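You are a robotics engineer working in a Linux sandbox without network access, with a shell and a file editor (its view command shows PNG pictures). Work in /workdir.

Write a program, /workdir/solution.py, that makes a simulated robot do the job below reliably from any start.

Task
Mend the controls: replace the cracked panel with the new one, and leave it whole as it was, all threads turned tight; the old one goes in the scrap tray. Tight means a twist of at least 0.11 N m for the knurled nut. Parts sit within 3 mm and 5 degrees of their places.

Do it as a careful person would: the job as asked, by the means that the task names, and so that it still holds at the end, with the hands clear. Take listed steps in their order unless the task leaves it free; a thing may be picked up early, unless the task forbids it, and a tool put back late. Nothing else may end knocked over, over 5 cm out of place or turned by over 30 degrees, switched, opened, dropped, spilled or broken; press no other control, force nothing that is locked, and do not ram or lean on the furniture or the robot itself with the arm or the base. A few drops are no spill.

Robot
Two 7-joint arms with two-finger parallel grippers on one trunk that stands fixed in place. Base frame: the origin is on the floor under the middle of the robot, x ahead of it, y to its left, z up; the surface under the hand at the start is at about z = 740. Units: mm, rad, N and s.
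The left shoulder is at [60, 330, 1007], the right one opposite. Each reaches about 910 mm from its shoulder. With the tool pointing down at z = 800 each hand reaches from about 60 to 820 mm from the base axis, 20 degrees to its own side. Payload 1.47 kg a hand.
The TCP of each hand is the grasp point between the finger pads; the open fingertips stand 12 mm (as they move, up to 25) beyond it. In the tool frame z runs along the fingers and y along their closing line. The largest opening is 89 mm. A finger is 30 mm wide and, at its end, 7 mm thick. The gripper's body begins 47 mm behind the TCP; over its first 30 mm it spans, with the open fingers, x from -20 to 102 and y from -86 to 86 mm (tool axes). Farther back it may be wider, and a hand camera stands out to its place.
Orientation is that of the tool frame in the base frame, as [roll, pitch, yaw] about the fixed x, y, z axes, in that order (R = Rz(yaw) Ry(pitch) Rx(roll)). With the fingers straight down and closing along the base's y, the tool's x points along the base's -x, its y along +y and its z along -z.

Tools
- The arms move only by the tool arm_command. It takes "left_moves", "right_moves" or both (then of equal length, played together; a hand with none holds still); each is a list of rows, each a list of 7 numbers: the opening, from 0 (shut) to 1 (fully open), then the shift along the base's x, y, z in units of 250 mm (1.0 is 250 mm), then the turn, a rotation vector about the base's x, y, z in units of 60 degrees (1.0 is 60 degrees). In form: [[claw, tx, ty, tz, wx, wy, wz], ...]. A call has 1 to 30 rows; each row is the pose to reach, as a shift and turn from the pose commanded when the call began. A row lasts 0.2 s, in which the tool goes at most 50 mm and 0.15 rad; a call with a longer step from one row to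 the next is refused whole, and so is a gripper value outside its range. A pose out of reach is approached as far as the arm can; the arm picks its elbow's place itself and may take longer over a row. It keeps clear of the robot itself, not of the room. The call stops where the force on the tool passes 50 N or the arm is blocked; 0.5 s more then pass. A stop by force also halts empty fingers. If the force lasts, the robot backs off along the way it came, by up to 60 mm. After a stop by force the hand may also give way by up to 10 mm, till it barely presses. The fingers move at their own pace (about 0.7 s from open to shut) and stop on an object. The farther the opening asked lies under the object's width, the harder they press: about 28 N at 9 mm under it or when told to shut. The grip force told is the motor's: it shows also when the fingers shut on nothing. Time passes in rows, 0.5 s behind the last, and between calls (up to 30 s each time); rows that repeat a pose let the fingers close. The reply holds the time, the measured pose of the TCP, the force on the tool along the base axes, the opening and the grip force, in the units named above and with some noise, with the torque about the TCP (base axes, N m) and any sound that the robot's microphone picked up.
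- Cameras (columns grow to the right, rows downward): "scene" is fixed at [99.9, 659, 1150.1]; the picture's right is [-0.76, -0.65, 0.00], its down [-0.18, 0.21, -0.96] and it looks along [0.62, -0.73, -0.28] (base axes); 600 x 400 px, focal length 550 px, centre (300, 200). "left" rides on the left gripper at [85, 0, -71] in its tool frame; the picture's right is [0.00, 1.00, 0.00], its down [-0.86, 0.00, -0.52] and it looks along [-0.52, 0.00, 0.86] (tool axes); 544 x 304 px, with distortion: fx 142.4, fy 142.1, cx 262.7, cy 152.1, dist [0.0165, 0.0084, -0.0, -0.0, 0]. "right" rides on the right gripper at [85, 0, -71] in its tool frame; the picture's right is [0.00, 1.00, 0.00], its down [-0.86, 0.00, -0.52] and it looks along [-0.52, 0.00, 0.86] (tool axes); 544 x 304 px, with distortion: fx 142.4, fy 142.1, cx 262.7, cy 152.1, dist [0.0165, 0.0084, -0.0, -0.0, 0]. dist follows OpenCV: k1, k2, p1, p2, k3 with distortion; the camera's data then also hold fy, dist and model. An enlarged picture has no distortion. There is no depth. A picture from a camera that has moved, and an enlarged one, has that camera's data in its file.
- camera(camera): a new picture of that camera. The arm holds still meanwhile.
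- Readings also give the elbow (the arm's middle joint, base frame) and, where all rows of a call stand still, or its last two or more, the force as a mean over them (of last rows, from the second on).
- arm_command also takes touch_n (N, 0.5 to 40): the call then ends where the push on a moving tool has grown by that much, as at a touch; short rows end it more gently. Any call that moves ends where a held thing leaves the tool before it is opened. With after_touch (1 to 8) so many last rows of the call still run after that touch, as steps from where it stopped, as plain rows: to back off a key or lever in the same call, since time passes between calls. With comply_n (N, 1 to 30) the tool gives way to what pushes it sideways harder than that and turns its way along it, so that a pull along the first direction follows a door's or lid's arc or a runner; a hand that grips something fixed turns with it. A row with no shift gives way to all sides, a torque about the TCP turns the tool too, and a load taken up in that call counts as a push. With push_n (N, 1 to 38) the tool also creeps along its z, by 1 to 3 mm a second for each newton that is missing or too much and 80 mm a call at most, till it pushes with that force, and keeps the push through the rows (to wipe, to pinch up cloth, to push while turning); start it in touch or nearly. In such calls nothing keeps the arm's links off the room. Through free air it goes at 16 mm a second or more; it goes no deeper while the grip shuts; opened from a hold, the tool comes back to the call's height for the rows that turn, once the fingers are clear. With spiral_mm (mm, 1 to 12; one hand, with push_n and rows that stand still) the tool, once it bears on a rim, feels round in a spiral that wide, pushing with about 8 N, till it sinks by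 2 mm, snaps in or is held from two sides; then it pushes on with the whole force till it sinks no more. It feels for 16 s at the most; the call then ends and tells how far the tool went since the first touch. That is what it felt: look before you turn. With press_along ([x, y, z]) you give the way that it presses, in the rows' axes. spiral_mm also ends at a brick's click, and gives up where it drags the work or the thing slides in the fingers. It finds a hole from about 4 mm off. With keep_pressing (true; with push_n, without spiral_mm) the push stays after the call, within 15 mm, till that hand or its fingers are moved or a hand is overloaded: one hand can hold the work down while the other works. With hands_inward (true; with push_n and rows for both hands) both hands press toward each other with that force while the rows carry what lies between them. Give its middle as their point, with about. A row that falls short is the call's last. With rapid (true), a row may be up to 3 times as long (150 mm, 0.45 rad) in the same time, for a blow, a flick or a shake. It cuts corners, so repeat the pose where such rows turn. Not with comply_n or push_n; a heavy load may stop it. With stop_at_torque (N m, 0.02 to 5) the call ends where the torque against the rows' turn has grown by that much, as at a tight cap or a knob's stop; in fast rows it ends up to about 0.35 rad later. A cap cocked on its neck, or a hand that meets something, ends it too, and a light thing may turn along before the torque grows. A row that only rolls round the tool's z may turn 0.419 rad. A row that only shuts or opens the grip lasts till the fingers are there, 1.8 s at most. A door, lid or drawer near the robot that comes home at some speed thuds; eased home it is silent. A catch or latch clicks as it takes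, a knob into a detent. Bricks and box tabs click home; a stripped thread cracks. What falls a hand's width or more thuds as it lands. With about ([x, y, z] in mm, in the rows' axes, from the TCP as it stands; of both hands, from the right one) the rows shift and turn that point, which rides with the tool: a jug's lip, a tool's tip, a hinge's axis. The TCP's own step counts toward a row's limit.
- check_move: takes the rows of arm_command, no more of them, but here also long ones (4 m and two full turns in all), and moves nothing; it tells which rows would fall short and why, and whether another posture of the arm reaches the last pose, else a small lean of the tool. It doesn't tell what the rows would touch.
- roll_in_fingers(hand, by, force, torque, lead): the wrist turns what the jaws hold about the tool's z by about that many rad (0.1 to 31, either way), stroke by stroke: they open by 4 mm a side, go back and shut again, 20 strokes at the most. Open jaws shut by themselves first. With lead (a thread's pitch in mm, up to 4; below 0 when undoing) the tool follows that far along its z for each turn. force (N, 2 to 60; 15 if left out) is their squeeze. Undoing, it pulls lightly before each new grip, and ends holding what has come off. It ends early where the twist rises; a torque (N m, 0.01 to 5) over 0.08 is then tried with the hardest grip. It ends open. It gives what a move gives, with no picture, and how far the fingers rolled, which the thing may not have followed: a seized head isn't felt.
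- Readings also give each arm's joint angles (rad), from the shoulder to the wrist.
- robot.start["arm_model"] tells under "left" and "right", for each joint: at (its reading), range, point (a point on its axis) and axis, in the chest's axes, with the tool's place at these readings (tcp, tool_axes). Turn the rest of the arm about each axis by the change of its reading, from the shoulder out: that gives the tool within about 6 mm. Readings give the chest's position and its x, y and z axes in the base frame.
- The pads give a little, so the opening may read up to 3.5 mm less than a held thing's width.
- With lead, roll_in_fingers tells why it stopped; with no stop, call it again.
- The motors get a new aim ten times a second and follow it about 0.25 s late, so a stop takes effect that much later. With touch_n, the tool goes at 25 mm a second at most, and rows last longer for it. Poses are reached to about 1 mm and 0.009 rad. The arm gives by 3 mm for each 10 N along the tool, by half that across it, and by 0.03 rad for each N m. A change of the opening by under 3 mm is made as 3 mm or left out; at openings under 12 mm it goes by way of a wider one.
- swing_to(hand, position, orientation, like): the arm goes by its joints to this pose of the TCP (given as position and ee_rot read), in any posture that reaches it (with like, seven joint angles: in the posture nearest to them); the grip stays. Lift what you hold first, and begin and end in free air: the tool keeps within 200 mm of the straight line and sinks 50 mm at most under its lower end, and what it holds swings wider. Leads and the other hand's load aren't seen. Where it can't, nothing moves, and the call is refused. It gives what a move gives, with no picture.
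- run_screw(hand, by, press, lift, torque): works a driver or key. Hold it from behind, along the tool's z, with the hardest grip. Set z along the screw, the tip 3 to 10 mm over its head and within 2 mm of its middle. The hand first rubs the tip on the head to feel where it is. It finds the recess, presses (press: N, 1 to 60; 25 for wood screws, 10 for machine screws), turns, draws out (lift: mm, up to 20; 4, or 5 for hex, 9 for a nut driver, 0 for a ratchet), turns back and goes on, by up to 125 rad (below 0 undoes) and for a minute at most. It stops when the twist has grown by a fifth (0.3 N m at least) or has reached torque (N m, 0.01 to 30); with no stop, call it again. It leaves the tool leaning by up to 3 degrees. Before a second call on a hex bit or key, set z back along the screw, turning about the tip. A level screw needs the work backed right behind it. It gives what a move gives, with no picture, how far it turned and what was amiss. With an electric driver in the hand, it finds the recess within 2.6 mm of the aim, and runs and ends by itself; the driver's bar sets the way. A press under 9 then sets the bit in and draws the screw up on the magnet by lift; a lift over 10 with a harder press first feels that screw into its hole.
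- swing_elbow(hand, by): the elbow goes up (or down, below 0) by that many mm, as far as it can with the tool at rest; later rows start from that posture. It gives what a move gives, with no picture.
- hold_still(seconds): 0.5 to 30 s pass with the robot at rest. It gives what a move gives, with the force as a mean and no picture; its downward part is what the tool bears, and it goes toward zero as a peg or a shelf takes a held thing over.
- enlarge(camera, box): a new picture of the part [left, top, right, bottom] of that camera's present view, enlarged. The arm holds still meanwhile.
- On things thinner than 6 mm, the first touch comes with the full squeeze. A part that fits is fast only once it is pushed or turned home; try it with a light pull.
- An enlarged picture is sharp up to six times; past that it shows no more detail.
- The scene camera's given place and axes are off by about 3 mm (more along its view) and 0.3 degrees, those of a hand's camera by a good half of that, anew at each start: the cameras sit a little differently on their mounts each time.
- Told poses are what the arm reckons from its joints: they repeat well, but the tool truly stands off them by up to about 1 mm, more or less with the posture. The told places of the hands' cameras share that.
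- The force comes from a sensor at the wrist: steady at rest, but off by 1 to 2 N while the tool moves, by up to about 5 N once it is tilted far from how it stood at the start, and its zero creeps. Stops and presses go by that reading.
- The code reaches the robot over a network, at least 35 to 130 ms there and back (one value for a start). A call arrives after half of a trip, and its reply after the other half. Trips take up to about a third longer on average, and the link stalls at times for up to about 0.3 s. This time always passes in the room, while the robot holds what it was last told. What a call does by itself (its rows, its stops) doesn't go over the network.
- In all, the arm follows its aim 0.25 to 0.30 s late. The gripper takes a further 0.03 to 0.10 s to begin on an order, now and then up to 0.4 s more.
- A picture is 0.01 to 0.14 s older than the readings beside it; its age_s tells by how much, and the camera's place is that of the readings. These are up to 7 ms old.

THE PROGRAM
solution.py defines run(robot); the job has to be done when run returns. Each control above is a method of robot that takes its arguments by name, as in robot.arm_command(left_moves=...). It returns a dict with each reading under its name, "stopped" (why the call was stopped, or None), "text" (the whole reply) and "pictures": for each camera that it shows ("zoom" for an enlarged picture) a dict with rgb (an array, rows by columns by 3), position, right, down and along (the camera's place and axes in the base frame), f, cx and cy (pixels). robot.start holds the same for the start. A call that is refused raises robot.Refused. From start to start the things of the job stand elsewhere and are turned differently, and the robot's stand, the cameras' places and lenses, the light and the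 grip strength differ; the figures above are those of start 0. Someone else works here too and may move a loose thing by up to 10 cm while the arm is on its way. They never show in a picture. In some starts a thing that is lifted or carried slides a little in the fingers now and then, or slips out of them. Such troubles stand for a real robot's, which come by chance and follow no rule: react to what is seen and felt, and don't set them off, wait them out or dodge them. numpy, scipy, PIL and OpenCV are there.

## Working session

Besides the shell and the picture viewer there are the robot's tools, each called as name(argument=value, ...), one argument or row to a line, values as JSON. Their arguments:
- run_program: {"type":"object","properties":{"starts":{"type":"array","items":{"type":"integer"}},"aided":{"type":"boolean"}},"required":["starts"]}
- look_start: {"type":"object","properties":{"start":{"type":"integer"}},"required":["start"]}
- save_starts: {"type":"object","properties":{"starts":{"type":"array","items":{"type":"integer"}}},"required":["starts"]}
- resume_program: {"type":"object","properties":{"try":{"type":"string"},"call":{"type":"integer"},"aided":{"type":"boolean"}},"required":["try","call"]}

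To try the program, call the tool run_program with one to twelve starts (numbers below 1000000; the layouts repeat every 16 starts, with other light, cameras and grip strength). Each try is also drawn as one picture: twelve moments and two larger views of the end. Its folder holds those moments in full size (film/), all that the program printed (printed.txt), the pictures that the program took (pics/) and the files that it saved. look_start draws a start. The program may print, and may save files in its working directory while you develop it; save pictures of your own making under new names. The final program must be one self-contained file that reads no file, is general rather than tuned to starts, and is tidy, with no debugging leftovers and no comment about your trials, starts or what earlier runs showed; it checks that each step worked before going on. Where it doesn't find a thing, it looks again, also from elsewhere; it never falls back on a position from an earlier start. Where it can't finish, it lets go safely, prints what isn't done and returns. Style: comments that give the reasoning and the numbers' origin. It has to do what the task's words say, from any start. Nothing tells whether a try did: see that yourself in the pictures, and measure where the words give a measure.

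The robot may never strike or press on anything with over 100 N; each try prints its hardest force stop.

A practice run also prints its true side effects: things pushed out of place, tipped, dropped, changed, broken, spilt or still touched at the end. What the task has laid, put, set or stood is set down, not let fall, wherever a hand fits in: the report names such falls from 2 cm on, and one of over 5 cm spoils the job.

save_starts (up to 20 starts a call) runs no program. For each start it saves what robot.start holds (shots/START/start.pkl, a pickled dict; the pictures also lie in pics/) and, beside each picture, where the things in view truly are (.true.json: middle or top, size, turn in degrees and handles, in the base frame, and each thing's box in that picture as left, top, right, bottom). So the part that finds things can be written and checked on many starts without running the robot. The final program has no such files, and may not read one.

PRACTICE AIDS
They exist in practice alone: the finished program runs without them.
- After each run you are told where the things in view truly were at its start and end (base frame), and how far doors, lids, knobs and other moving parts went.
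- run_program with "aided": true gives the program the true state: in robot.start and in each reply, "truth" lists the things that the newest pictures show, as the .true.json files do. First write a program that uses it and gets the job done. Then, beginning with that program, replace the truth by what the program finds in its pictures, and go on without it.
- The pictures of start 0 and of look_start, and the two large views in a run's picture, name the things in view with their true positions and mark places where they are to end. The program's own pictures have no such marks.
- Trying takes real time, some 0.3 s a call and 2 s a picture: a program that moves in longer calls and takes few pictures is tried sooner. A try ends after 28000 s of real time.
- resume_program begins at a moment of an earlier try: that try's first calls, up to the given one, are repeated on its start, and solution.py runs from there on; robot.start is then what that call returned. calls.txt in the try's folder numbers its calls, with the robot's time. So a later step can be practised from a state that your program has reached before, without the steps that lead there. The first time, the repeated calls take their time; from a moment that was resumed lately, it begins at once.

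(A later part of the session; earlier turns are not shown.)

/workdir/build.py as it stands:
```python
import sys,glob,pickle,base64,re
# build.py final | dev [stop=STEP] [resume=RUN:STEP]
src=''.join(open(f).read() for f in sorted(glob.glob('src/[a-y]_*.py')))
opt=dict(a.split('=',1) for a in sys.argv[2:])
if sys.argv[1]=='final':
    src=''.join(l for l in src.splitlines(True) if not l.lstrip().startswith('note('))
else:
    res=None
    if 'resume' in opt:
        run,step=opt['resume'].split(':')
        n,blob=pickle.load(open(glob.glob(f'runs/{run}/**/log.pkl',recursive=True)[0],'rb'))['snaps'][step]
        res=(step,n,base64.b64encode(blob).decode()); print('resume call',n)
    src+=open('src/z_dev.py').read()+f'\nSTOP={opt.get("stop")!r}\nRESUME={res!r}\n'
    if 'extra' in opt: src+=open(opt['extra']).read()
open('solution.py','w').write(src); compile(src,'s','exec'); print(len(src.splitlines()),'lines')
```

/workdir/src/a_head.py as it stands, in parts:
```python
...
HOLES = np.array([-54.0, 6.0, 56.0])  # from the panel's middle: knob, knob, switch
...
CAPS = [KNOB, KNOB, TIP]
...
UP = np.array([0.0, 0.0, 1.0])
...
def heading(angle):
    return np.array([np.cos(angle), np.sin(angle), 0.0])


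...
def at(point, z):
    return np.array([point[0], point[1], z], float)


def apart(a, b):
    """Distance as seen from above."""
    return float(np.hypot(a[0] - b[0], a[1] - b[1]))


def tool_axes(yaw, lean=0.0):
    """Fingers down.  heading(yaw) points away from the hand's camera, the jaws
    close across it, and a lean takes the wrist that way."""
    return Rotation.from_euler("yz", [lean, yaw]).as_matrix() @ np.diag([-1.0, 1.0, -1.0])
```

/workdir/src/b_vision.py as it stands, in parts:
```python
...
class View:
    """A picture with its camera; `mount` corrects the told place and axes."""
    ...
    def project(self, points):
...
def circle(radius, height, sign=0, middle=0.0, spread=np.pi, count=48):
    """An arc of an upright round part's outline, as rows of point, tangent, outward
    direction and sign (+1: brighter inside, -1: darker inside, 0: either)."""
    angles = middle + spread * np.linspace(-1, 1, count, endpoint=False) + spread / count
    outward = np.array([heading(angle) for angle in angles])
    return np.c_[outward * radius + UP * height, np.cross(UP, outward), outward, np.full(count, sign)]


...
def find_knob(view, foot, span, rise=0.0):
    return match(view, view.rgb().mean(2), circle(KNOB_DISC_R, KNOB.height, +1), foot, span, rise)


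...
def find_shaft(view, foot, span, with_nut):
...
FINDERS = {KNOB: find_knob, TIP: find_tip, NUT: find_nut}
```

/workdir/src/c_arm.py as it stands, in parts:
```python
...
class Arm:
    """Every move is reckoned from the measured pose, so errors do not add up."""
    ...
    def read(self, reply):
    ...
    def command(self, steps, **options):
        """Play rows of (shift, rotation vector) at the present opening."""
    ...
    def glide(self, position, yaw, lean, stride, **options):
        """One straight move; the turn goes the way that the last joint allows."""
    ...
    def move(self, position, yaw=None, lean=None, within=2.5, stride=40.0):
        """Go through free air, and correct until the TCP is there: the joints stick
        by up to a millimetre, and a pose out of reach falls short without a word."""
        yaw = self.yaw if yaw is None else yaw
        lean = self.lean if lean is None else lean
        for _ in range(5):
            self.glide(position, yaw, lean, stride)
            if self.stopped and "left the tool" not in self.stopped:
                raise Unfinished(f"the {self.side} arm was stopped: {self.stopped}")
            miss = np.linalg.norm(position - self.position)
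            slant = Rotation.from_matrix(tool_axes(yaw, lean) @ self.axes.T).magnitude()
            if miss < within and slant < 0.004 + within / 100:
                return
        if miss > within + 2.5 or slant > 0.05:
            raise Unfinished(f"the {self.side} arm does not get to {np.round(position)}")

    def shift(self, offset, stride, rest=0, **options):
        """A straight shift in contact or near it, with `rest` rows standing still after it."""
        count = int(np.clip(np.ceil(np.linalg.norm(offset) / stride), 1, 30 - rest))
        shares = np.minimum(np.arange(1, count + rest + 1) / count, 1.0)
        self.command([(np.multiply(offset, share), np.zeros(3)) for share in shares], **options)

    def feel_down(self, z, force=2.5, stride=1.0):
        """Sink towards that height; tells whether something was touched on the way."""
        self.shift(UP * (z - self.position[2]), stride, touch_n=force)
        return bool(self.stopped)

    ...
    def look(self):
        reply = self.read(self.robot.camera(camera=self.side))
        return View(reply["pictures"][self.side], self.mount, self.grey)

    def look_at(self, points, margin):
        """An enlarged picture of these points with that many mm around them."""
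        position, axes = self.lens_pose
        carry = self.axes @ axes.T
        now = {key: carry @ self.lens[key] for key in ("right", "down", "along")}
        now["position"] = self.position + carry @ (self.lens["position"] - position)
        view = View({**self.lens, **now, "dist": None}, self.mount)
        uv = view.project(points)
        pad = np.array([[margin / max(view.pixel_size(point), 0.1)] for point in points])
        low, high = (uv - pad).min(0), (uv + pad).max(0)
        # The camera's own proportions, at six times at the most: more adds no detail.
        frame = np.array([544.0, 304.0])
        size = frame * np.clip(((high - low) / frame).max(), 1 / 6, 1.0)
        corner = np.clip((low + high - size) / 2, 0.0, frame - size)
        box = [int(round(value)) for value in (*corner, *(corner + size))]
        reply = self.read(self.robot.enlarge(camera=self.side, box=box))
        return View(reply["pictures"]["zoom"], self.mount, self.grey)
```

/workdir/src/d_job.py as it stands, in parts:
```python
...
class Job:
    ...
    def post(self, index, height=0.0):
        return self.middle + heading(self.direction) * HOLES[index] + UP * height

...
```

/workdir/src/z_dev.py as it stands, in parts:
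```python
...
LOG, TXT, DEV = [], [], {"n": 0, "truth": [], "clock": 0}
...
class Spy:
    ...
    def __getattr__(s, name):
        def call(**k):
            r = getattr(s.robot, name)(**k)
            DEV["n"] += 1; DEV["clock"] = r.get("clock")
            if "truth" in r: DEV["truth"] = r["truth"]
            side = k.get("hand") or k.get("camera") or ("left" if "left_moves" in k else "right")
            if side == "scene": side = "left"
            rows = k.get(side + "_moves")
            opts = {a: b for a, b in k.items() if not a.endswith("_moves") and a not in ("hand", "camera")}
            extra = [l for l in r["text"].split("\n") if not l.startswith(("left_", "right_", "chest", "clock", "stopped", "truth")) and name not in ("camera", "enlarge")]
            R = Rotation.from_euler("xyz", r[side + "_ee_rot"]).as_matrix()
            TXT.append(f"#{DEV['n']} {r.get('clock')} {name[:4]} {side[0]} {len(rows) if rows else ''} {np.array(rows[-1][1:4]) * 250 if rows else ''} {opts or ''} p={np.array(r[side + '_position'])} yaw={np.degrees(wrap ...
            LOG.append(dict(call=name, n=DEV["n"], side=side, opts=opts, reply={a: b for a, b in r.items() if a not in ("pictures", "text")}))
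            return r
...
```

```bash
cd /workdir && python - <<'E'
s=open('src/c_arm.py').read()
s=s.replace('self.read(self.robot.camera(camera=self.side))','self.robot.camera(camera=self.side)').replace('self.read(self.robot.enlarge(camera=self.side, box=box))','self.robot.enlarge(camera=self.side, box=box)')
open('src/c_arm.py','w').write(s)
s=open('src/z_dev.py').read()
s=s.replace('''            if side == "scene": side = "left"
''','''            if name in ("camera", "enlarge"):
                TXT.append(f"#{DEV['n']} {name} {k}")
                LOG.append(dict(call=name, n=DEV["n"], side=side, opts=k, reply={a: b for a, b in r.items() if a not in ("pictures", "text")}))
                return r
''')
open('src/z_dev.py','w').write(s)
E
wc -l src/*; python build.py dev "stop=undo nut 1"; ls runs/012_start0 runs/012_start0/pics
```

```text
   86 src/a_head.py
  219 src/b_vision.py
  143 src/c_arm.py
  345 src/d_job.py
   90 src/z_dev.py
  883 total
886 lines
runs/012_start0:
calls.txt
film
film.png
log.pkl
log.txt
pics
printed.txt
solution.py

runs/012_start0/pics:
000_left.json
000_left.png
000_right.json
000_right.png
000_scene.json
000_scene.png
005_left.json
005_left.png
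006_left.json
006_left.png
```

run_program(
  starts=[0],
  aided=true,
)

```text
start 0: the program ran to its end; ended at 323 s after 106 calls; force stops 0; side effects: none; picture: runs/013_start0/film.png
truly, at the start (base frame, mm): new panel middle [618.0, -87.0, 754.0], turned -9.0 degrees; knurled nut middle [571.0, 151.0, 791.0], turned -90.0 degrees; switch tip middle [571.0, 151.0, 806.0], turned -90.0 degrees; knurled nut middle [578.0, 101.0, 791.0], turned -90.0 degrees; black knob middle [578.0, 101.0, 805.0], turned -90.0 degrees; knurled nut middle [586.0, 42.0, 791.0], turned -90.0 degrees; black knob middle [586.0, 42.0, 805.0], turned -90.0 degrees; cracked panel middle [579.0, 95.0, 784.0], turned -82.0 degrees; scrap tray top [643.0, -185.0, 744.0], turned -90.0 degrees; panel rest middle [618.0, -87.0, 745.0], turned -9.0 degrees; scrap tray middle [643.0, -185.0, 752.0], turned -90.0 degrees; guitar body middle [672.0, 182.0, 774.0], turned -90.0 degrees
truly, at the end (base frame, mm): new panel middle [618.0, -87.0, 754.0], turned -9.0 degrees; knurled nut middle [571.0, 151.0, 791.0], turned -90.0 degrees; switch tip middle [463.0, 168.0, 750.0], turned -91.0 degrees; knurled nut middle [578.0, 101.0, 791.0], turned -90.0 degrees; black knob middle [470.0, 97.0, 749.0], turned -90.0 degrees; knurled nut middle [422.0, -14.0, 743.0], turned -104.0 degrees; black knob middle [478.0, 26.0, 749.0], turned -90.0 degrees; cracked panel middle [579.0, 95.0, 784.0], turned -82.0 degrees; scrap tray top [643.0, -185.0, 744.0], turned -90.0 degrees; panel rest middle [618.0, -87.0, 745.0], turned -9.0 degrees; scrap tray middle [643.0, -185.0, 752.0], turned -90.0 degrees; guitar body middle [672.0, 181.0, 774.0], turned -90.0 degrees
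DEV done undo nut 1 106 322.6
```

```bash
cd /workdir; sed 's/\[ */[/g; s/  */ /g' runs/013_start0/log.txt | cut -c1-210
```

```text
#0 ==== prepare
#1 0.8 arm_ r 1 [0. 0. 0.] p=[430.7 -169.3 1055.2] yaw=0.0 t=[2. -1.] f=[0. -0.1 0. ] gap=88.8 ["right joints allow a turn about the tool's z of: [5.76, -1.396]"]
#2 5.5 arm_ r 16 [-130.7 -310.7 -5.2] p=[300.5 -479.3 1049.9] yaw=-123.7 t=[4. 3.] f=[0. 0.2 0. ] gap=88.8 ["right joints allow a turn about the tool's z of: [6.109, -3.142]"]
#3 7.1 arm_ l 5 [111.4 -144.7 -79.7] p=[540.8 29.7 1000.7] yaw=0.1 t=[-2. 2.] f=[-0.5 -0.1 0.6] gap=88.8 ["left joints allow a turn about the tool's z of: [0.524, -6.109]"]
#4 camera {'camera': 'left'}
#5 9.1 arm_ l 3 [0. 0. 0.] p=[540.1 29.9 999.8] yaw=0.1 t=[-0. 1.] f=[-0.6 0. 0. ] gap=29.6 ["left joints allow a turn about the tool's z of: [0.524, -6.109]"]
#6 13.7 arm_ l 20 [-57.11 44.83 -107.84] p=[482.7 74.6 891.9] yaw=150.2 t=[-3. 0.] f=[-0.6 0.1 0.5] gap=29.6 ["left joints allow a turn about the tool's z of: [2.967, -3.665]"]
#7 15.3 arm_ l 5 [-13.99 11.34 -26.9 ] p=[468.9 86.4 865.1] yaw=-172.5 t=[2. 2.] f=[-0.3 0.2 0. ] gap=29.6 ["left joints allow a turn about the tool's z of: [3.665, -3.142]"]
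#8 16.6 arm_ l 3 [-0.19 -0.46 -88.08] p=[468.5 85.9 777.2] yaw=-172.6 t=[-0. 4.] f=[-0.5 -0.1 0. ] gap=29.6 ["left joints allow a turn about the tool's z of: [4.363, -3.142]"]
#9 20.0 arm_ l 25 [-0. -0. -24.18] {'touch_n': 2.0} p=[468.5 85.3 765.1] yaw=-172.6 t=[2. 2.] f=[-0.2 0.1 0.6] gap=29.6 stopped in row 14 (left hand): the force on the tool changed by as much as was asked; the 
#10 21.2 arm_ l 3 [0.21 0.64 99.98] p=[468.5 86.4 864.7] yaw=-172.6 t=[4. 2.] f=[-0.4 0.2 -0.1] gap=29.6 ["left joints allow a turn about the tool's z of: [3.665, -3.142]"]
#11 22.9 arm_ l 3 [0. 0. 0.] p=[468.8 86.5 865. ] yaw=-172.6 t=[2. 2.] f=[-0.4 0.5 -0.1] gap=88.4 ["left joints allow a turn about the tool's z of: [3.665, -3.142]"]
#12 27.5 arm_ l 20 [98.2 -13.58 47.89] p=[567.3 73.1 913.4] yaw=34.1 t=[1. 5.] f=[-0.6 0. 0. ] gap=88.4 ["left joints allow a turn about the tool's z of: [1.047, -5.76]"]
#13 28.9 arm_ l 4 [14.43 -2.22 6.68] p=[581.3 70.2 920. ] yaw=10.8 t=[-2. 1.] f=[-0.7 0.1 -0.1] gap=88.4 ["left joints allow a turn about the tool's z of: [0.524, -6.109]"]
#14 enlarge {'camera': 'left', 'box': [217, 113, 308, 163]}
#15 30.0 arm_ l 2 [2.28 1.37 -69.92] p=[584.2 72.1 850.8] yaw=11.0 t=[1. -4.] f=[-0.6 0.2 0.4] gap=88.4 ["left joints allow a turn about the tool's z of: [0.698, -6.109]"]
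#16 enlarge {'camera': 'left', 'box': [209, 139, 314, 198]}
#17 33.1 arm_ l 12 [-2.33 -0.93 -0.72] p=[581.7 70.4 849.2] yaw=99.7 t=[-0. -2.] f=[-0.8 0.2 -0.1] gap=88.4 ["left joints allow a turn about the tool's z of: [2.094, -4.538]"]
#18 enlarge {'camera': 'left', 'box': [179, 119, 346, 212]}
#19 36.3 arm_ l 12 [2.14 1.28 70.88] p=[583.8 71.8 920.3] yaw=-171.5 t=[1. -1.] f=[-0.5 0.3 -0.2] gap=88.4 ["left joints allow a turn about the tool's z of: [3.665, -2.967]"]
#20 enlarge {'camera': 'left', 'box': [217, 112, 307, 163]}
#21 37.4 arm_ l 2 [-0.4 0.37 -70.22] p=[583.4 73.1 849.9] yaw=-171.1 t=[-2. 1.] f=[-0.3 0.5 0.5] gap=88.4 ["left joints allow a turn about the tool's z of: [3.665, -2.967]"]
#22 enlarge {'camera': 'left', 'box': [210, 140, 316, 199]}
#23 40.5 arm_ l 12 [0.45 -0.86 0.18] p=[583.8 71.7 849.5] yaw=-82.7 t=[2. -3.] f=[-0.5 0.3 0.4] gap=88.4 ["left joints allow a turn about the tool's z of: [5.236, -1.396]"]
#24 enlarge {'camera': 'left', 'box': [178, 118, 345, 211]}
#24 ** calibrated [0.65 0.69 -0.98 -0. 0. 0. ] 12 61.00 0.014 740.08
#25 43.7 arm_ l 12 [-4. 23.8 15.58] p=[580.1 95.7 865.4] yaw=-171.9 t=[-0. 2.] f=[-0.6 0.2 0.1] gap=88.4 ["left joints allow a turn about the tool's z of: [3.665, -3.142]"]
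#25 ==== pull cap 0
#26 44.7 arm_ l 2 [7.37 -53.66 -0.32] p=[587.3 41.3 865.2] yaw=-171.7 t=[-1. 4.] f=[-0.9 0.4 0.3] gap=88.4 ["left joints allow a turn about the tool's z of: [3.84, -2.967]"]
#27 enlarge {'camera': 'left', 'box': [145, 117, 274, 190]}
#27 ** posts [[0. -0.48] [-0.04 -0.18] [-0.6 0.66]] [0.737 0.852 0.596] 0.714
#28 46.4 arm_ l 3 [0. 0. 0.] p=[587.1 41.5 865.2] yaw=-171.7 t=[-0. 2.] f=[-0.7 0.3 0.1] gap=36.4 ["left joints allow a turn about the tool's z of: [3.84, -2.967]"]
#29 47.2 arm_ l 1 [0.37 0.54 -22.12] p=[587.9 42.9 842.9] yaw=-171.7 t=[-0. 0.] f=[-0.4 0.4 -0.1] gap=36.4 ["left joints allow a turn about the tool's z of: [4.189, -2.967]"]
#30 48.1 arm_ l 1 [-0.43 -0.86 0.18] p=[586.9 41. 843.3] yaw=-171.8 t=[0. -2.] f=[-0.6 0.2 0.1] gap=36.4 ["left joints allow a turn about the tool's z of: [4.189, -2.967]"]
#31 48.9 arm_ l 1 [0.57 1.04 -0.22] p=[587.7 41.7 843.1] yaw=-171.8 t=[0. -2.] f=[-0.9 0.2 0. ] gap=36.4 ["left joints allow a turn about the tool's z of: [4.189, -2.967]"]
#32 50.5 arm_ l 5 [-0. -0. -18.02] {'touch_n': 4.0} p=[587.7 42.6 824.3] yaw=-171.8 t=[-0. 0.] f=[-0.4 0.5 0.2] gap=36.4 ["left joints allow a turn about the tool's z of: [4.189, -2.967]"]
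#33 51.4 arm_ l 1 [-0.23 -0.56 -0.22] p=[587.4 42.2 824.6] yaw=-171.8 t=[0. -2.] f=[-0.2 0.3 0.3] gap=36.4 ["left joints allow a turn about the tool's z of: [4.189, -2.967]"]
#34 52.2 arm_ l 1 [0.07 -0.16 -0.52] p=[587.2 41.7 824.6] yaw=-171.8 t=[0. -2.] f=[-0.2 0.3 0.3] gap=36.4 ["left joints allow a turn about the tool's z of: [4.189, -2.967]"]
#35 53.0 arm_ l 1 [0.27 0.34 -0.52] p=[587.8 42.5 823.6] yaw=-171.8 t=[0. -2.] f=[-0.3 0.5 0.2] gap=36.4 ["left joints allow a turn about the tool's z of: [4.189, -2.967]"]
#36 53.8 arm_ l 1 [-0.33 -0.46 0.48] p=[587. 41.5 824.9] yaw=-171.8 t=[0. -2.] f=[-0.3 0.5 0. ] gap=36.4 ["left joints allow a turn about the tool's z of: [4.189, -2.967]"]
#37 54.7 arm_ l 1 [0.47 0.54 -0.82] p=[587.7 42.1 823.5] yaw=-171.8 t=[0. 11.] f=[-0.7 0.1 0.1] gap=36.4 ["left joints allow a turn about the tool's z of: [4.189, -2.967]"]
#38 56.3 arm_ l 3 [0. 0. 0.] p=[587.8 42.1 823.6] yaw=-171.8 t=[2. 11.] f=[-0.6 -0.5 0. ] gap=22.8 ["left joints allow a turn about the tool's z of: [4.189, -2.967]"]
#39 58.7 arm_ l 9 [0. 0. 18.] p=[588.3 42.2 841.2] yaw=-171.8 t=[2. 11.] f=[-0.5 0.1 -0.2] gap=22.8 ["left joints allow a turn about the tool's z of: [4.189, -2.967]", 'heard: pop']
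#40 59.5 arm_ l 1 [0. 0. 23.88] p=[587. 41.3 864.9] yaw=-171.8 t=[0. -2.] f=[-0.6 0.3 0. ] gap=22.8 ["left joints allow a turn about the tool's z of: [3.84, -2.967]"]
#41 60.9 arm_ l 3 [-108.42 -14.86 0.18] p=[479.2 26.9 865.4] yaw=-171.8 t=[0. -2.] f=[-0.4 0.1 0.2] gap=22.8 ["left joints allow a turn about the tool's z of: [3.84, -2.967]"]
#42 enlarge {'camera': 'left', 'box': [213, 145, 310, 199]}
#42 ** held knob [-0.85 0.27 0. ] 0.755 [-1.22 0.3 0.35]
#43 62.2 arm_ l 3 [-0.62 -0.46 -87.32] p=[479.6 26.4 778.2] yaw=-171.7 t=[0. -2.] f=[-0.1 0.1 0.2] gap=22.8 ["left joints allow a turn about the tool's z of: [4.538, -2.967]"]
#44 65.4 arm_ l 19 [-0. -0. -18.12] {'touch_n': 2.0} p=[479.4 26.8 768.5] yaw=-171.8 t=[0. -2.] f=[-1. 0.4 0.3] gap=22.8 stopped in row 13 (left hand): the force on the tool changed by as much as was asked; the
#44 ** set down knob [0.82 0.36 28.42]
#45 66.8 arm_ l 3 [0. 0. 0.] p=[479.4 26.8 768.6] yaw=-171.8 t=[0. -2.] f=[-1.1 0.5 0.3] gap=36.8 ["left joints allow a turn about the tool's z of: [4.538, -2.967]"]
#46 68.0 arm_ l 3 [0. 0. 96.48] p=[478.9 26.4 864.9] yaw=-171.8 t=[2. -1.] f=[-0.6 0.2 0.1] gap=36.8 ["left joints allow a turn about the tool's z of: [3.84, -2.967]"]
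#46 ==== pull cap 1
#47 69.6 arm_ l 4 [100.05 75.03 0.18] p=[579.2 101.8 864.5] yaw=-171.9 t=[-4. -1.] f=[-0.5 0.2 0. ] gap=36.8 ["left joints allow a turn about the tool's z of: [3.665, -3.142]"]
#48 enlarge {'camera': 'left', 'box': [202, 118, 332, 190]}
#48 ** posts [[0.38 -0.39] [0.21 -0.38] [-0.32 0.1 ]] [0.616 0.743 0.593] 0.384
#49 70.9 arm_ l 3 [0. 0. 0.] p=[578.9 101.4 864.7] yaw=-171.9 t=[-4. -1.] f=[-0.5 0.1 -0.2] gap=36.8 ["left joints allow a turn about the tool's z of: [3.665, -3.142]"]
#50 71.8 arm_ l 1 [0.12 -0.19 -21.62] p=[579.5 101.3 843.1] yaw=-171.9 t=[-4. -1.] f=[-0.4 0.4 0.1] gap=36.8 ["left joints allow a turn about the tool's z of: [3.665, -3.142]"]
#51 73.4 arm_ l 5 [-0. -0. -18.02] {'touch_n': 4.0} p=[579.6 101.6 825.3] yaw=-171.9 t=[-4. -1.] f=[-0.6 0.2 -0.1] gap=36.8 ["left joints allow a turn about the tool's z of: [3.665, -3.142]"]
#52 74.2 arm_ l 1 [-0.58 -0.39 -1.22] p=[578.4 100.6 824.9] yaw=-171.9 t=[4. 6.] f=[-0.6 0.4 -0.1] gap=36.8 ["left joints allow a turn about the tool's z of: [3.665, -3.142]"]
#53 75.0 arm_ l 1 [0.62 0.61 -0.82] p=[579.4 101.4 823.4] yaw=-171.9 t=[-4. 0.] f=[-0.4 0.3 -0.2] gap=36.8 ["left joints allow a turn about the tool's z of: [4.189, -3.142]"]
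#54 75.8 arm_ l 1 [-0.38 -0.19 0.68] p=[579.4 101.3 824.8] yaw=-171.9 t=[3. -6.] f=[-0.4 0.2 0. ] gap=36.8 ["left joints allow a turn about the tool's z of: [4.189, -3.142]"]
#55 76.7 arm_ l 1 [-0.38 -0.09 -0.72] p=[578.5 100.6 823.4] yaw=-171.9 t=[-2. -1.] f=[-0.4 0.4 -0.2] gap=36.8 ["left joints allow a turn about the tool's z of: [3.665, -3.142]"]
#56 77.5 arm_ l 1 [0.52 0.61 0.68] p=[578.5 102. 823.4] yaw=-171.9 t=[4. 5.] f=[-0.6 0.6 0. ] gap=36.8 ["left joints allow a turn about the tool's z of: [3.665, -3.142]"]
#57 78.9 arm_ l 3 [0. 0. 0.] p=[578.6 101.7 823.4] yaw=-171.9 t=[4. 4.] f=[-0.3 -0.3 -0.3] gap=22.8 ["left joints allow a turn about the tool's z of: [3.665, -3.142]"]
#58 81.3 arm_ l 9 [0. 0. 18.] p=[578.9 101.7 842.2] yaw=-171.9 t=[4. 5.] f=[-0.5 0. -0.2] gap=22.8 ["left joints allow a turn about the tool's z of: [3.665, -3.142]", 'heard: pop']
#59 82.2 arm_ l 1 [0. 0. 22.88] p=[578.4 101.9 864.9] yaw=-171.9 t=[-4. -1.] f=[-0.7 0. -0.1] gap=22.8 ["left joints allow a turn about the tool's z of: [3.665, -3.142]"]
#60 83.6 arm_ l 3 [-108.17 -4.9 0.18] p=[470.1 96.9 864.9] yaw=-171.4 t=[3. 2.] f=[-0.4 0. -0.1] gap=22.8 ["left joints allow a turn about the tool's z of: [3.665, -3.142]"]
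#61 enlarge {'camera': 'left', 'box': [213, 145, 310, 199]}
#61 ** held knob [-0.39 0.43 -0. ] 0.781 [-0.23 0.43 -0.15]
#62 85.0 arm_ l 3 [0.13 0.1 -86.82] p=[470.6 97.2 778.6] yaw=-171.4 t=[-3. -6.] f=[-0.7 0.4 0.1] gap=22.8 ["left joints allow a turn about the tool's z of: [4.363, -3.142]"]
#63 88.2 arm_ l 19 [-0. -0. -18.52] {'touch_n': 2.0} p=[471. 97.3 768.2] yaw=-171.4 t=[-3. -4.] f=[-0.3 0.3 0.1] gap=22.8 stopped in row 13 (left hand): the force on the tool changed by as much as was asked; th
#63 ** set down knob [0.77 0.3 28.12]
#64 89.6 arm_ l 3 [0. 0. 0.] p=[471. 97.3 768.2] yaw=-171.4 t=[-3. -4.] f=[-0.3 0.4 -0.1] gap=36.8 ["left joints allow a turn about the tool's z of: [4.363, -3.142]"]
#65 90.9 arm_ l 3 [0. 0. 96.88] p=[471.2 97.1 865.7] yaw=-171.4 t=[4. 2.] f=[-0.9 0.2 0.3] gap=36.8 ["left joints allow a turn about the tool's z of: [3.665, -3.142]"]
#65 ==== pull cap 2
#66 92.1 arm_ l 3 [100.46 53.56 -0.62] p=[571.5 150.9 864.2] yaw=-171.5 t=[-2. 1.] f=[-0.5 -0.1 0.2] gap=36.8 ["left joints allow a turn about the tool's z of: [3.491, -3.142]"]
#67 enlarge {'camera': 'left', 'box': [249, 118, 379, 191]}
#67 ** posts [[-0.38 0.42] [0.35 0.35] [0. 0.07]] [0.632 0.523 0.615] 0.356
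#68 93.6 arm_ l 3 [0. 0. 0.] p=[571.3 151.1 864.2] yaw=-171.5 t=[-0. 2.] f=[-0.9 0.3 0. ] gap=26.8 ["left joints allow a turn about the tool's z of: [3.491, -3.142]"]
#69 94.4 arm_ l 1 [0.52 -0.13 -18.12] p=[572.4 150.6 846.9] yaw=-171.4 t=[2. 2.] f=[-0.3 0.3 0.1] gap=26.8 ["left joints allow a turn about the tool's z of: [3.491, -3.142]"]
#70 95.3 arm_ l 1 [-0.58 0.37 -0.82] p=[570.7 150.6 845.5] yaw=-171.5 t=[-7. -3.] f=[-0.5 0.4 0.3] gap=26.8 ["left joints allow a turn about the tool's z of: [3.491, -3.142]"]
#71 96.1 arm_ l 1 [1.12 0.37 0.58] p=[572.7 151. 845.7] yaw=-171.5 t=[-1. 4.] f=[-0.4 0.4 0.5] gap=26.8 ["left joints allow a turn about the tool's z of: [3.491, -3.142]"]
#72 96.9 arm_ l 1 [-0.88 -0.03 0.38] p=[571.4 151.1 846.3] yaw=-171.4 t=[6. -4.] f=[-0.3 0.1 0. ] gap=26.8 ["left joints allow a turn about the tool's z of: [3.491, -3.142]"]
#73 98.8 arm_ l 6 [-0. -0. -21.22] {'touch_n': 4.0} p=[571.5 151.4 825.2] yaw=-171.4 t=[6. -4.] f=[-0.6 0.1 0.1] gap=26.8 ["left joints allow a turn about the tool's z of: [3.491, -3.142]"]
#74 99.6 arm_ l 1 [0.32 -0.43 -1.12] p=[571.8 150.7 823.9] yaw=-171.5 t=[-1. 4.] f=[-0.5 0.5 0.1] gap=26.8 ["left joints allow a turn about the tool's z of: [4.189, -3.142]"]
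#75 101.0 arm_ l 3 [0. 0. 0.] p=[572. 151.1 824. ] yaw=-171.4 t=[-1. 4.] f=[-1. 1.5 0.1] gap=12.4 ["left joints allow a turn about the tool's z of: [4.189, -3.142]"]
#76 103.4 arm_ l 9 [0. 0. 18.] p=[571.9 150.9 842.5] yaw=-171.5 t=[-1. 4.] f=[-0.4 0.3 -0.1] gap=12.4 ["left joints allow a turn about the tool's z of: [3.491, -3.142]", 'heard: pop']
#77 104.2 arm_ l 1 [0. 0. 22.58] p=[571.3 150.9 864.6] yaw=-171.5 t=[2. -1.] f=[-0.5 0.4 0. ] gap=12.4 ["left joints allow a turn about the tool's z of: [3.491, -3.142]"]
#78 105.5 arm_ l 3 [-108.33 16.21 0.48] p=[462.9 166.7 865.9] yaw=-172.0 t=[2. -3.] f=[-0.4 0.2 -0.2] gap=12.4 ["left joints allow a turn about the tool's z of: [3.491, -3.316]"]
#79 enlarge {'camera': 'left', 'box': [212, 145, 311, 201]}
#79 ** held switch tip [-0.68 0.26 -0. ] 0.642 [-2.14 0.26 1.25]
#80 106.8 arm_ l 3 [0.07 0.41 -87.82] p=[463.4 167.8 777. ] yaw=-171.9 t=[-5. -1.] f=[-0.5 0. 0. ] gap=12.4 ["left joints allow a turn about the tool's z of: [3.491, -3.316]"]
#81 109.6 arm_ l 17 [-0. -0. -16.92] {'touch_n': 2.0} p=[463.9 167.9 768.6] yaw=-171.9 t=[-5. -1.] f=[-0.9 0.6 0.5] gap=12.4 stopped in row 11 (left hand): the force on the tool changed by as much as was asked;
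#81 ** set down switch tip [0.93 0.79 28.52]
#82 111.0 arm_ l 3 [0. 0. 0.] p=[464. 167.9 768.6] yaw=-171.9 t=[-5. -1.] f=[-0.9 0.7 0.2] gap=26.4 ["left joints allow a turn about the tool's z of: [3.665, -3.316]"]
#83 112.4 arm_ l 3 [0. 0. 96.48] p=[463.7 168.1 865.3] yaw=-171.9 t=[-2. 1.] f=[-0.1 0.5 -0.1] gap=26.4 ["left joints allow a turn about the tool's z of: [3.491, -3.316]"]
#83 ==== undo nut 0
#84 114.2 arm_ l 5 [123.97 -125.98 -0.22] p=[587.7 41.9 864. ] yaw=-171.9 t=[-2. 0.] f=[-0.7 0.3 -0.1] gap=26.4 ["left joints allow a turn about the tool's z of: [3.84, -2.967]"]
#85 enlarge {'camera': 'left', 'box': [145, 118, 275, 191]}
#85 ** posts [[-0.83 -0.38] [-0.48 -0.06] [-1.01 0.13]] [0.422 0.603 0.505] 0.311
#86 115.8 arm_ l 3 [0. 0. 0.] p=[587.3 41.8 864.8] yaw=-171.9 t=[-0. 0.] f=[-0.5 0.3 0.1] gap=30.4 ["left joints allow a turn about the tool's z of: [3.84, -2.967]"]
#87 117.4 arm_ l 1 [-0.36 0.22 -27.72] p=[586.5 41.5 836.8] yaw=-171.9 t=[-0. 0.] f=[-0.6 0.4 0.2] gap=30.4 ["left joints allow a turn about the tool's z of: [4.189, -2.967]"]
#88 119.1 arm_ l 1 [0.44 0.52 0.28] p=[587.5 42. 837.2] yaw=-171.9 t=[-0. 0.] f=[-0.2 0.4 0. ] gap=30.4 ["left joints allow a turn about the tool's z of: [4.189, -2.967]"]
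#89 121.0 arm_ l 6 [-0. -0. -21.72] {'touch_n': 4.0} p=[587.2 41.9 815.7] yaw=-171.9 t=[-2. 0.] f=[-0.8 0.4 0.1] gap=30.4 ["left joints allow a turn about the tool's z of: [4.189, -2.967]"]
#90 121.8 arm_ l 1 [-0.26 0.12 -1.22] p=[587.1 41.9 814.7] yaw=-171.9 t=[-0. 0.] f=[-0.6 0.3 0.1] gap=30.4 ["left joints allow a turn about the tool's z of: [4.189, -2.967]"]
#91 186.7 roll l {'by': -31, 'lead': -1.25, 'force': 25, 'torque': 0.5} p=[585.8 41.9 818.1] yaw=-21.3 t=[1. 3.] f=[-0.5 0.4 -0.3] gap=26.0 ['fingers rolled: -15.184', 'strokes: 6']
#92 187.5 arm_ l 1 [1.14 0.12 0. ] p=[587.6 41.7 818. ] yaw=-21.3 t=[1. 3.] f=[-0.8 0.3 -0.2] gap=26.0 ["left joints allow a turn about the tool's z of: [6.283, -0.349]"]
#93 188.3 arm_ l 1 [-0.66 0.32 0.1 ] p=[587. 42.7 817.9] yaw=-21.3 t=[-6. -4.] f=[-0.7 0.3 0. ] gap=26.0 ["left joints allow a turn about the tool's z of: [6.283, -0.349]"]
#94 189.2 arm_ l 1 [-0.06 -0.68 0.2 ] p=[586.1 42.1 818. ] yaw=-21.3 t=[1. 3.] f=[-0.8 0.3 -0.1] gap=26.0 ["left joints allow a turn about the tool's z of: [6.283, -0.349]"]
#95 190.0 arm_ l 1 [0.84 -0.08 0.1 ] p=[587.2 41.6 818.1] yaw=-21.3 t=[8. -5.] f=[-0.4 0.2 -0.1] gap=26.0 ["left joints allow a turn about the tool's z of: [6.283, -0.349]"]
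#96 263.1 roll l {'by': -31, 'lead': -1.25, 'force': 25, 'torque': 0.5} p=[585.9 41.4 821. ] yaw=-21.4 t=[8. 6.] f=[-0.6 0.1 -0.1] gap=24.8 ['fingers rolled: -15.708', 'strokes: 6']
#97 263.9 arm_ l 1 [1.04 0.62 0. ] p=[586.8 42.1 821. ] yaw=-21.4 t=[2. -0.] f=[-0.5 0.1 -0.4] gap=24.8 ["left joints allow a turn about the tool's z of: [6.283, -0.349]"]
#98 307.8 roll l {'by': -31, 'lead': -1.25, 'force': 25, 'torque': 0.5} p=[586.1 42.2 827.6] yaw=-21.5 t=[0. -8.] f=[-0.6 0.1 -0.2] gap=15.6 it has come off its thread and is still held ['fingers rolled: -9.425
#99 310.2 arm_ l 9 [0. 0. 18.] p=[586.5 42.2 845.6] yaw=-21.5 t=[0. -8.] f=[-0.6 0.3 -0.1] gap=15.6 ["left joints allow a turn about the tool's z of: [6.283, -0.349]"]
#100 311.1 arm_ l 1 [0. 0. 19.48] p=[585.9 42.7 865.1] yaw=-21.5 t=[3. -1.] f=[-0.2 0.4 -0.5] gap=15.6 ["left joints allow a turn about the tool's z of: [6.283, -0.349]"]
#101 315.7 arm_ l 20 [-163.8 -56.61 -0.02] p=[422.5 -13.7 865.2] yaw=-171.5 t=[5. 0.] f=[-0.7 0.3 -0.2] gap=15.6 ["left joints allow a turn about the tool's z of: [4.014, -2.269]"]
#102 enlarge {'camera': 'left', 'box': [216, 145, 307, 196]}
#102 ** held nut [0.67 0.03 0. ] 0.426 [1.44 0.03 -0.84]
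#103 317.0 arm_ l 3 [-0.4 -0.21 -88.72] p=[422.1 -13.9 776.3] yaw=-171.4 t=[-3. -2.] f=[-0.6 -0.1 0.1] gap=15.6 ["left joints allow a turn about the tool's z of: [4.712, -2.793]"]
#104 319.9 arm_ l 18 [-0. -0. -17.82] {'touch_n': 2.0} p=[422.2 -14.2 766.7] yaw=-171.4 t=[-3. -1.] f=[-0.6 0.1 0.3] gap=15.6 stopped in row 12 (left hand): the force on the tool changed by as much as was asked
#104 ** set down nut [0.1 -0.29 26.62]
#105 321.4 arm_ l 3 [0. 0. 0.] p=[422.2 -14.2 766.7] yaw=-171.4 t=[-3. -1.] f=[-0.6 0.2 0.1] gap=30.0 ["left joints allow a turn about the tool's z of: [4.712, -2.793]"]
#106 322.6 arm_ l 3 [0. 0. 98.38] p=[421.7 -13.8 865.4] yaw=-171.4 t=[-2. -2.] f=[-0.6 -0.1 0.1] gap=30.0 ["left joints allow a turn about the tool's z of: [4.014, -2.269]"]
#106 ==== undo nut 1
```

```bash
cd /workdir && python - <<'E'
s=open('src/z_dev.py').read()
s=s.replace('''("left_", "right_", "chest", "clock", "stopped", "truth")''','''("left_", "right_", "left joints", "right joints", "chest", "clock", "stopped", "truth")''')
open('src/z_dev.py','w').write(s)
E
cat > lg.py <<'E'
import sys,re
# lg.py RUN [from [to]] : compact log; with 'n' only notes and stops
run=sys.argv[1]; a=[x for x in sys.argv[2:] if x.isdigit()]; notes='n' in sys.argv[2:]
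lo=int(a[0]) if a else 0; hi=int(a[1]) if len(a)>1 else 10**9
for l in open(f'runs/{run}/log.txt').read().split('\n'):
    m=re.match(r'#(\d+) ',l)
    if m and not lo<=int(m.group(1))<=hi: continue
    if notes and m and not ('**' in l or '====' in l or 'left the tool' in l or 'heard' in l or ' roll ' in l): continue
    l=re.sub(r'\s+',' ',l); l=re.sub(r'\[ ','[',l); l=re.sub(r' \]',']',l); l=re.sub(r'(\d)\.(?=[ \]])',r'\1',l).replace("'",'').replace('arm_ ','')
    l=re.sub(r'stopped in row (\d+) \(\w+ hand\): the force on the tool changed.*?(\[|$)',r'TOUCH\1 \2',l)
    l=l.replace('the twist at the wrist rose to the torque asked for','TORQUE').replace('it has come off its thread and is still held','OFF').replace('fingers rolled','rolled')
    print(l[:230])
E
cat > x_settle.py <<'E'

def run(robot):
    arm=Arm(robot,'left'); r=Arm(robot,'right'); r.move(np.array([300,-480,1050.]),-2.1,0,within=10)
    rng=np.random.default_rng(1); yaw=np.radians(188)
    base=np.array([560,100,900.]); arm.move(base,yaw)
    for gain,rest,turn in [(1,0,0),(0.5,0,0),(0.3,0,0),(1,3,0),(0.5,3,0),(0.5,3,1),(0.7,8,0)]:
        E=[];D=[]
        for k in range(6):
            t=base+rng.uniform(-40,40,3)*[1,1,0.2]
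            arm.glide(t+UP*20,yaw,0,40); arm.glide(t,yaw,0,40); e=[apart(t,arm.position)]
            for j in range(4):
                tilt=Rotation.from_matrix(tool_axes(yaw)@arm.axes.T).as_rotvec()*turn*gain
                arm.command([((t-arm.position)*gain,tilt)]*(1+rest)); e.append(apart(t,arm.position))
            p=arm.position; arm.feel_down(p[2]-4); e.append(apart(p,arm.position)); E.append(e)
        print(gain,rest,turn,np.mean(E,0),np.max(E,0))
    for gain,dz in [(1,3),(0.6,3),(0.6,1.5)]:
        E=[]
        for k in range(8):
            t=base+rng.uniform(-40,40,3)*[1,1,0.2]
            arm.glide(t+UP*20,yaw,0,40); arm.glide(t,yaw,0,40); e=[apart(t,arm.position)]
            for j in range(5):
                arm.shift(at((t-arm.position)*gain,-dz),1.0); e.append(apart(t,arm.position))
            E.append(e)
        print('sink',gain,dz,np.mean(E,0),np.max(E,0))
E
python build.py dev extra=x_settle.py
cat > ov.py <<'E'
import json,glob,pickle,sys
from PIL import Image
exec(''.join(open(f).read() for f in ['src/a_head.py','src/b_vision.py']))
np.set_printoptions(precision=2,suppress=True,linewidth=200)
def load(f):
    d=json.load(open(f[:-4]+'.json')); d['rgb']=np.array(Image.open(f).convert('RGB')); return d
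class Run:
    def __init__(s,name):
        s.name=name; d=pickle.load(open(f'runs/{name}/log.pkl','rb')); s.log=d['log']; s.snaps=d['snaps']
        s.state=pickle.loads(list(s.snaps.values())[-1][1])
        s.calls=[e for e in s.log if e.get('call') in('camera','enlarge')]
        fs=[f for f in sorted(glob.glob(f'runs/{name}/pics/*.png'),key=lambda f:int(f.split('/')[-1].split('_')[0])) if not f.split('/')[-1].startswith('000')]
        s.files={e['n']:f for e,f in zip(s.calls,fs)}; s.side={e['n']:e['side'] for e in s.calls}
    def view(s,n,mount=None):
        a=s.state[1 if s.side[n]!='right' else 2]
        return View(load(s.files[n]),a['mount'] if mount is None else mount,a['grey'])
    def notes(s,tag): return [e for e in s.log if e.get('note')==tag]
    def truth(s,n): return [e for e in s.log if e.get('call') and e['n']==n][0]['reply'].get('truth',[])
_match=match; DRAW=[]
def match(view,image,outline,guess,*a,**k):
    p,sc=_match(view,image,outline,guess,*a,**k); DRAW.append((view,view.project(p+outline[:,:3]))); return p,sc
def draw(view,scale=2):
    im=cv2.resize(view.picture['rgb'],None,fx=scale,fy=scale,interpolation=cv2.INTER_CUBIC)
    for v,uv in DRAW:
        if v is view:
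            for u in uv: cv2.circle(im,tuple(int(round(x)) for x in (u+.5)*scale-.5),1,(255,0,255),-1)
    return im
def sheet(ims,n,out='tmp/a.png'):
    h=max(i.shape[0] for i in ims); w=max(i.shape[1] for i in ims); M=np.zeros((h*((len(ims)+n-1)//n),w*n,3),np.uint8)
    for k,i in enumerate(ims): M[k//n*h:k//n*h+i.shape[0],k%n*w:k%n*w+i.shape[1]]=i
    Image.fromarray(M).save(out)
E
cat > t1.py <<'E'
from ov import *
R=Run('013_start0'); ims=[]
for e in R.notes('posts')[1::2]:
    v=R.view(e['n']); k=e['k']; post=lambda i,h=0:k['middle']+heading(k['direction'])*HOLES[i]+UP*h
    for i in range(3):
        if k['cap_on'][i]: FINDERS[CAPS[i]](v,post(i,16),4)
        else: find_shaft(v,post(i),4,k['nut_on'][i])
    ims.append(draw(v,1.6))
for e in R.notes('held')[2:]:
    v=R.view(e['n']); kind={k.name:k for k in FINDERS}[e['a'][0]]; FINDERS[kind](v,e['k']['foot'],4); ims.append(draw(v,1.6))
sheet(ims,2)
m=R.state[0]['middle']; d=R.state[0]['direction']
for n in (14,16,18,20,22,24):
    v=R.view(n); print(n,v.picture.get('age_s'),[find_knob(v,m+heading(d)*HOLES[i]+UP*16,3)[0][:2] for i in (0,1)])
E
python t1.py
```

```text
910 lines
14 0.104 [array([587.81,  42.09]), array([579.16, 101.67])]
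16 0.122 [array([586.49,  42.06]), array([577.93, 101.32])]
18 0.127 [array([587.5 ,  42.43]), array([579.14, 101.67])]
20 0.129 [array([587.74,  42.06]), array([579.23, 101.61])]
22 0.124 [array([587.74,  42.24]), array([579.17, 101.21])]
24 0.116 [array([587.42,  41.13]), array([578.98, 100.79])]
```

run_program(
  starts=[3],
)

```text
start 3: the program ran to its end; ended at 597 s after 465 calls; force stops 0; side effects: none; picture: runs/014_start3/film.png
truly, at the start (base frame, mm): new panel middle [579.0, -22.0, 754.0], turned 4.0 degrees; knurled nut middle [571.0, 200.0, 791.0], turned -90.0 degrees; switch tip middle [571.0, 200.0, 806.0], turned -90.0 degrees; knurled nut middle [578.0, 151.0, 791.0], turned -90.0 degrees; black knob middle [578.0, 151.0, 805.0], turned -90.0 degrees; knurled nut middle [587.0, 92.0, 791.0], turned -90.0 degrees; black knob middle [587.0, 92.0, 805.0], turned -90.0 degrees; cracked panel middle [579.0, 145.0, 784.0], turned -82.0 degrees; scrap tray top [643.0, -135.0, 744.0], turned -90.0 degrees; panel rest middle [579.0, -22.0, 745.0], turned 4.0 degrees; guitar body middle [672.0, 231.0, 774.0], turned -90.0 degrees; scrap tray middle [643.0, -135.0, 752.0], turned -90.0 degrees
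truly, at the end (base frame, mm): new panel middle [579.0, -22.0, 754.0], turned 4.0 degrees; switch tip middle [571.0, 200.0, 806.0], turned -90.0 degrees; knurled nut middle [578.0, 151.0, 791.0], turned -90.0 degrees; black knob middle [578.0, 151.0, 805.0], turned -90.0 degrees; knurled nut middle [587.0, 92.0, 791.0], turned -90.0 degrees; black knob middle [587.0, 92.0, 805.0], turned -90.0 degrees; cracked panel middle [579.0, 145.0, 784.0], turned -82.0 degrees; scrap tray top [643.0, -135.0, 744.0], turned -90.0 degrees; panel rest middle [579.0, -22.0, 745.0], turned 4.0 degrees; guitar body middle [672.0, 231.0, 774.0], turned -90.0 degrees; scrap tray middle [643.0, -135.0, 752.0], turned -90.0 degrees; control panel leaflet middle [947.0, 178.0, 873.0], turned -91.0 degrees
1 0 0 [0.64 0.83 0.51 0.47 0.55 0.28] [1.46 1.18 0.82 0.76 1.01 0.5 ]
0.5 0 0 [0.72 0.52 0.4  0.42 0.49 0.34] [1.31 1.05 0.72 0.74 0.87 0.81]
0.3 0 0 [0.6  0.54 0.49 0.53 0.51 0.46] [1.01 0.79 0.66 0.86 0.96 1.17]
1 3 0 [0.76 0.64 0.54 0.39 0.59 0.46] [1.05 0.83 1.16 0.62 0.95 0.95]
0.5 3 0 [0.83 0.54 0.58 0.35 0.32 0.38] [1.43 1.1  0.98 0.86 0.7  1.04]
0.5 3 1 [0.32 0.39 0.39 0.38 0.46 0.26] [0.63 0.78 0.75 0.62 0.93 0.36]
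0.7 8 0 [0.65 0.47 0.55 0.55 0.47 0.45] [1.5  0.76 0.78 0.91 0.62 0.67]
sink 1 3 [0.7  0.56 0.62 0.6  0.51 0.6 ] [1.38 0.82 0.94 0.98 0.94 0.94]
sink 0.6 3 [0.85 0.72 0.42 0.59 0.49 0.57] [1.3  1.15 0.66 1.14 0.89 1.26]
sink 0.6 1.5 [0.71 0.62 0.53 0.61 0.53 0.56] [1.42 1.05 0.93 1.07 0.91 0.89]
```

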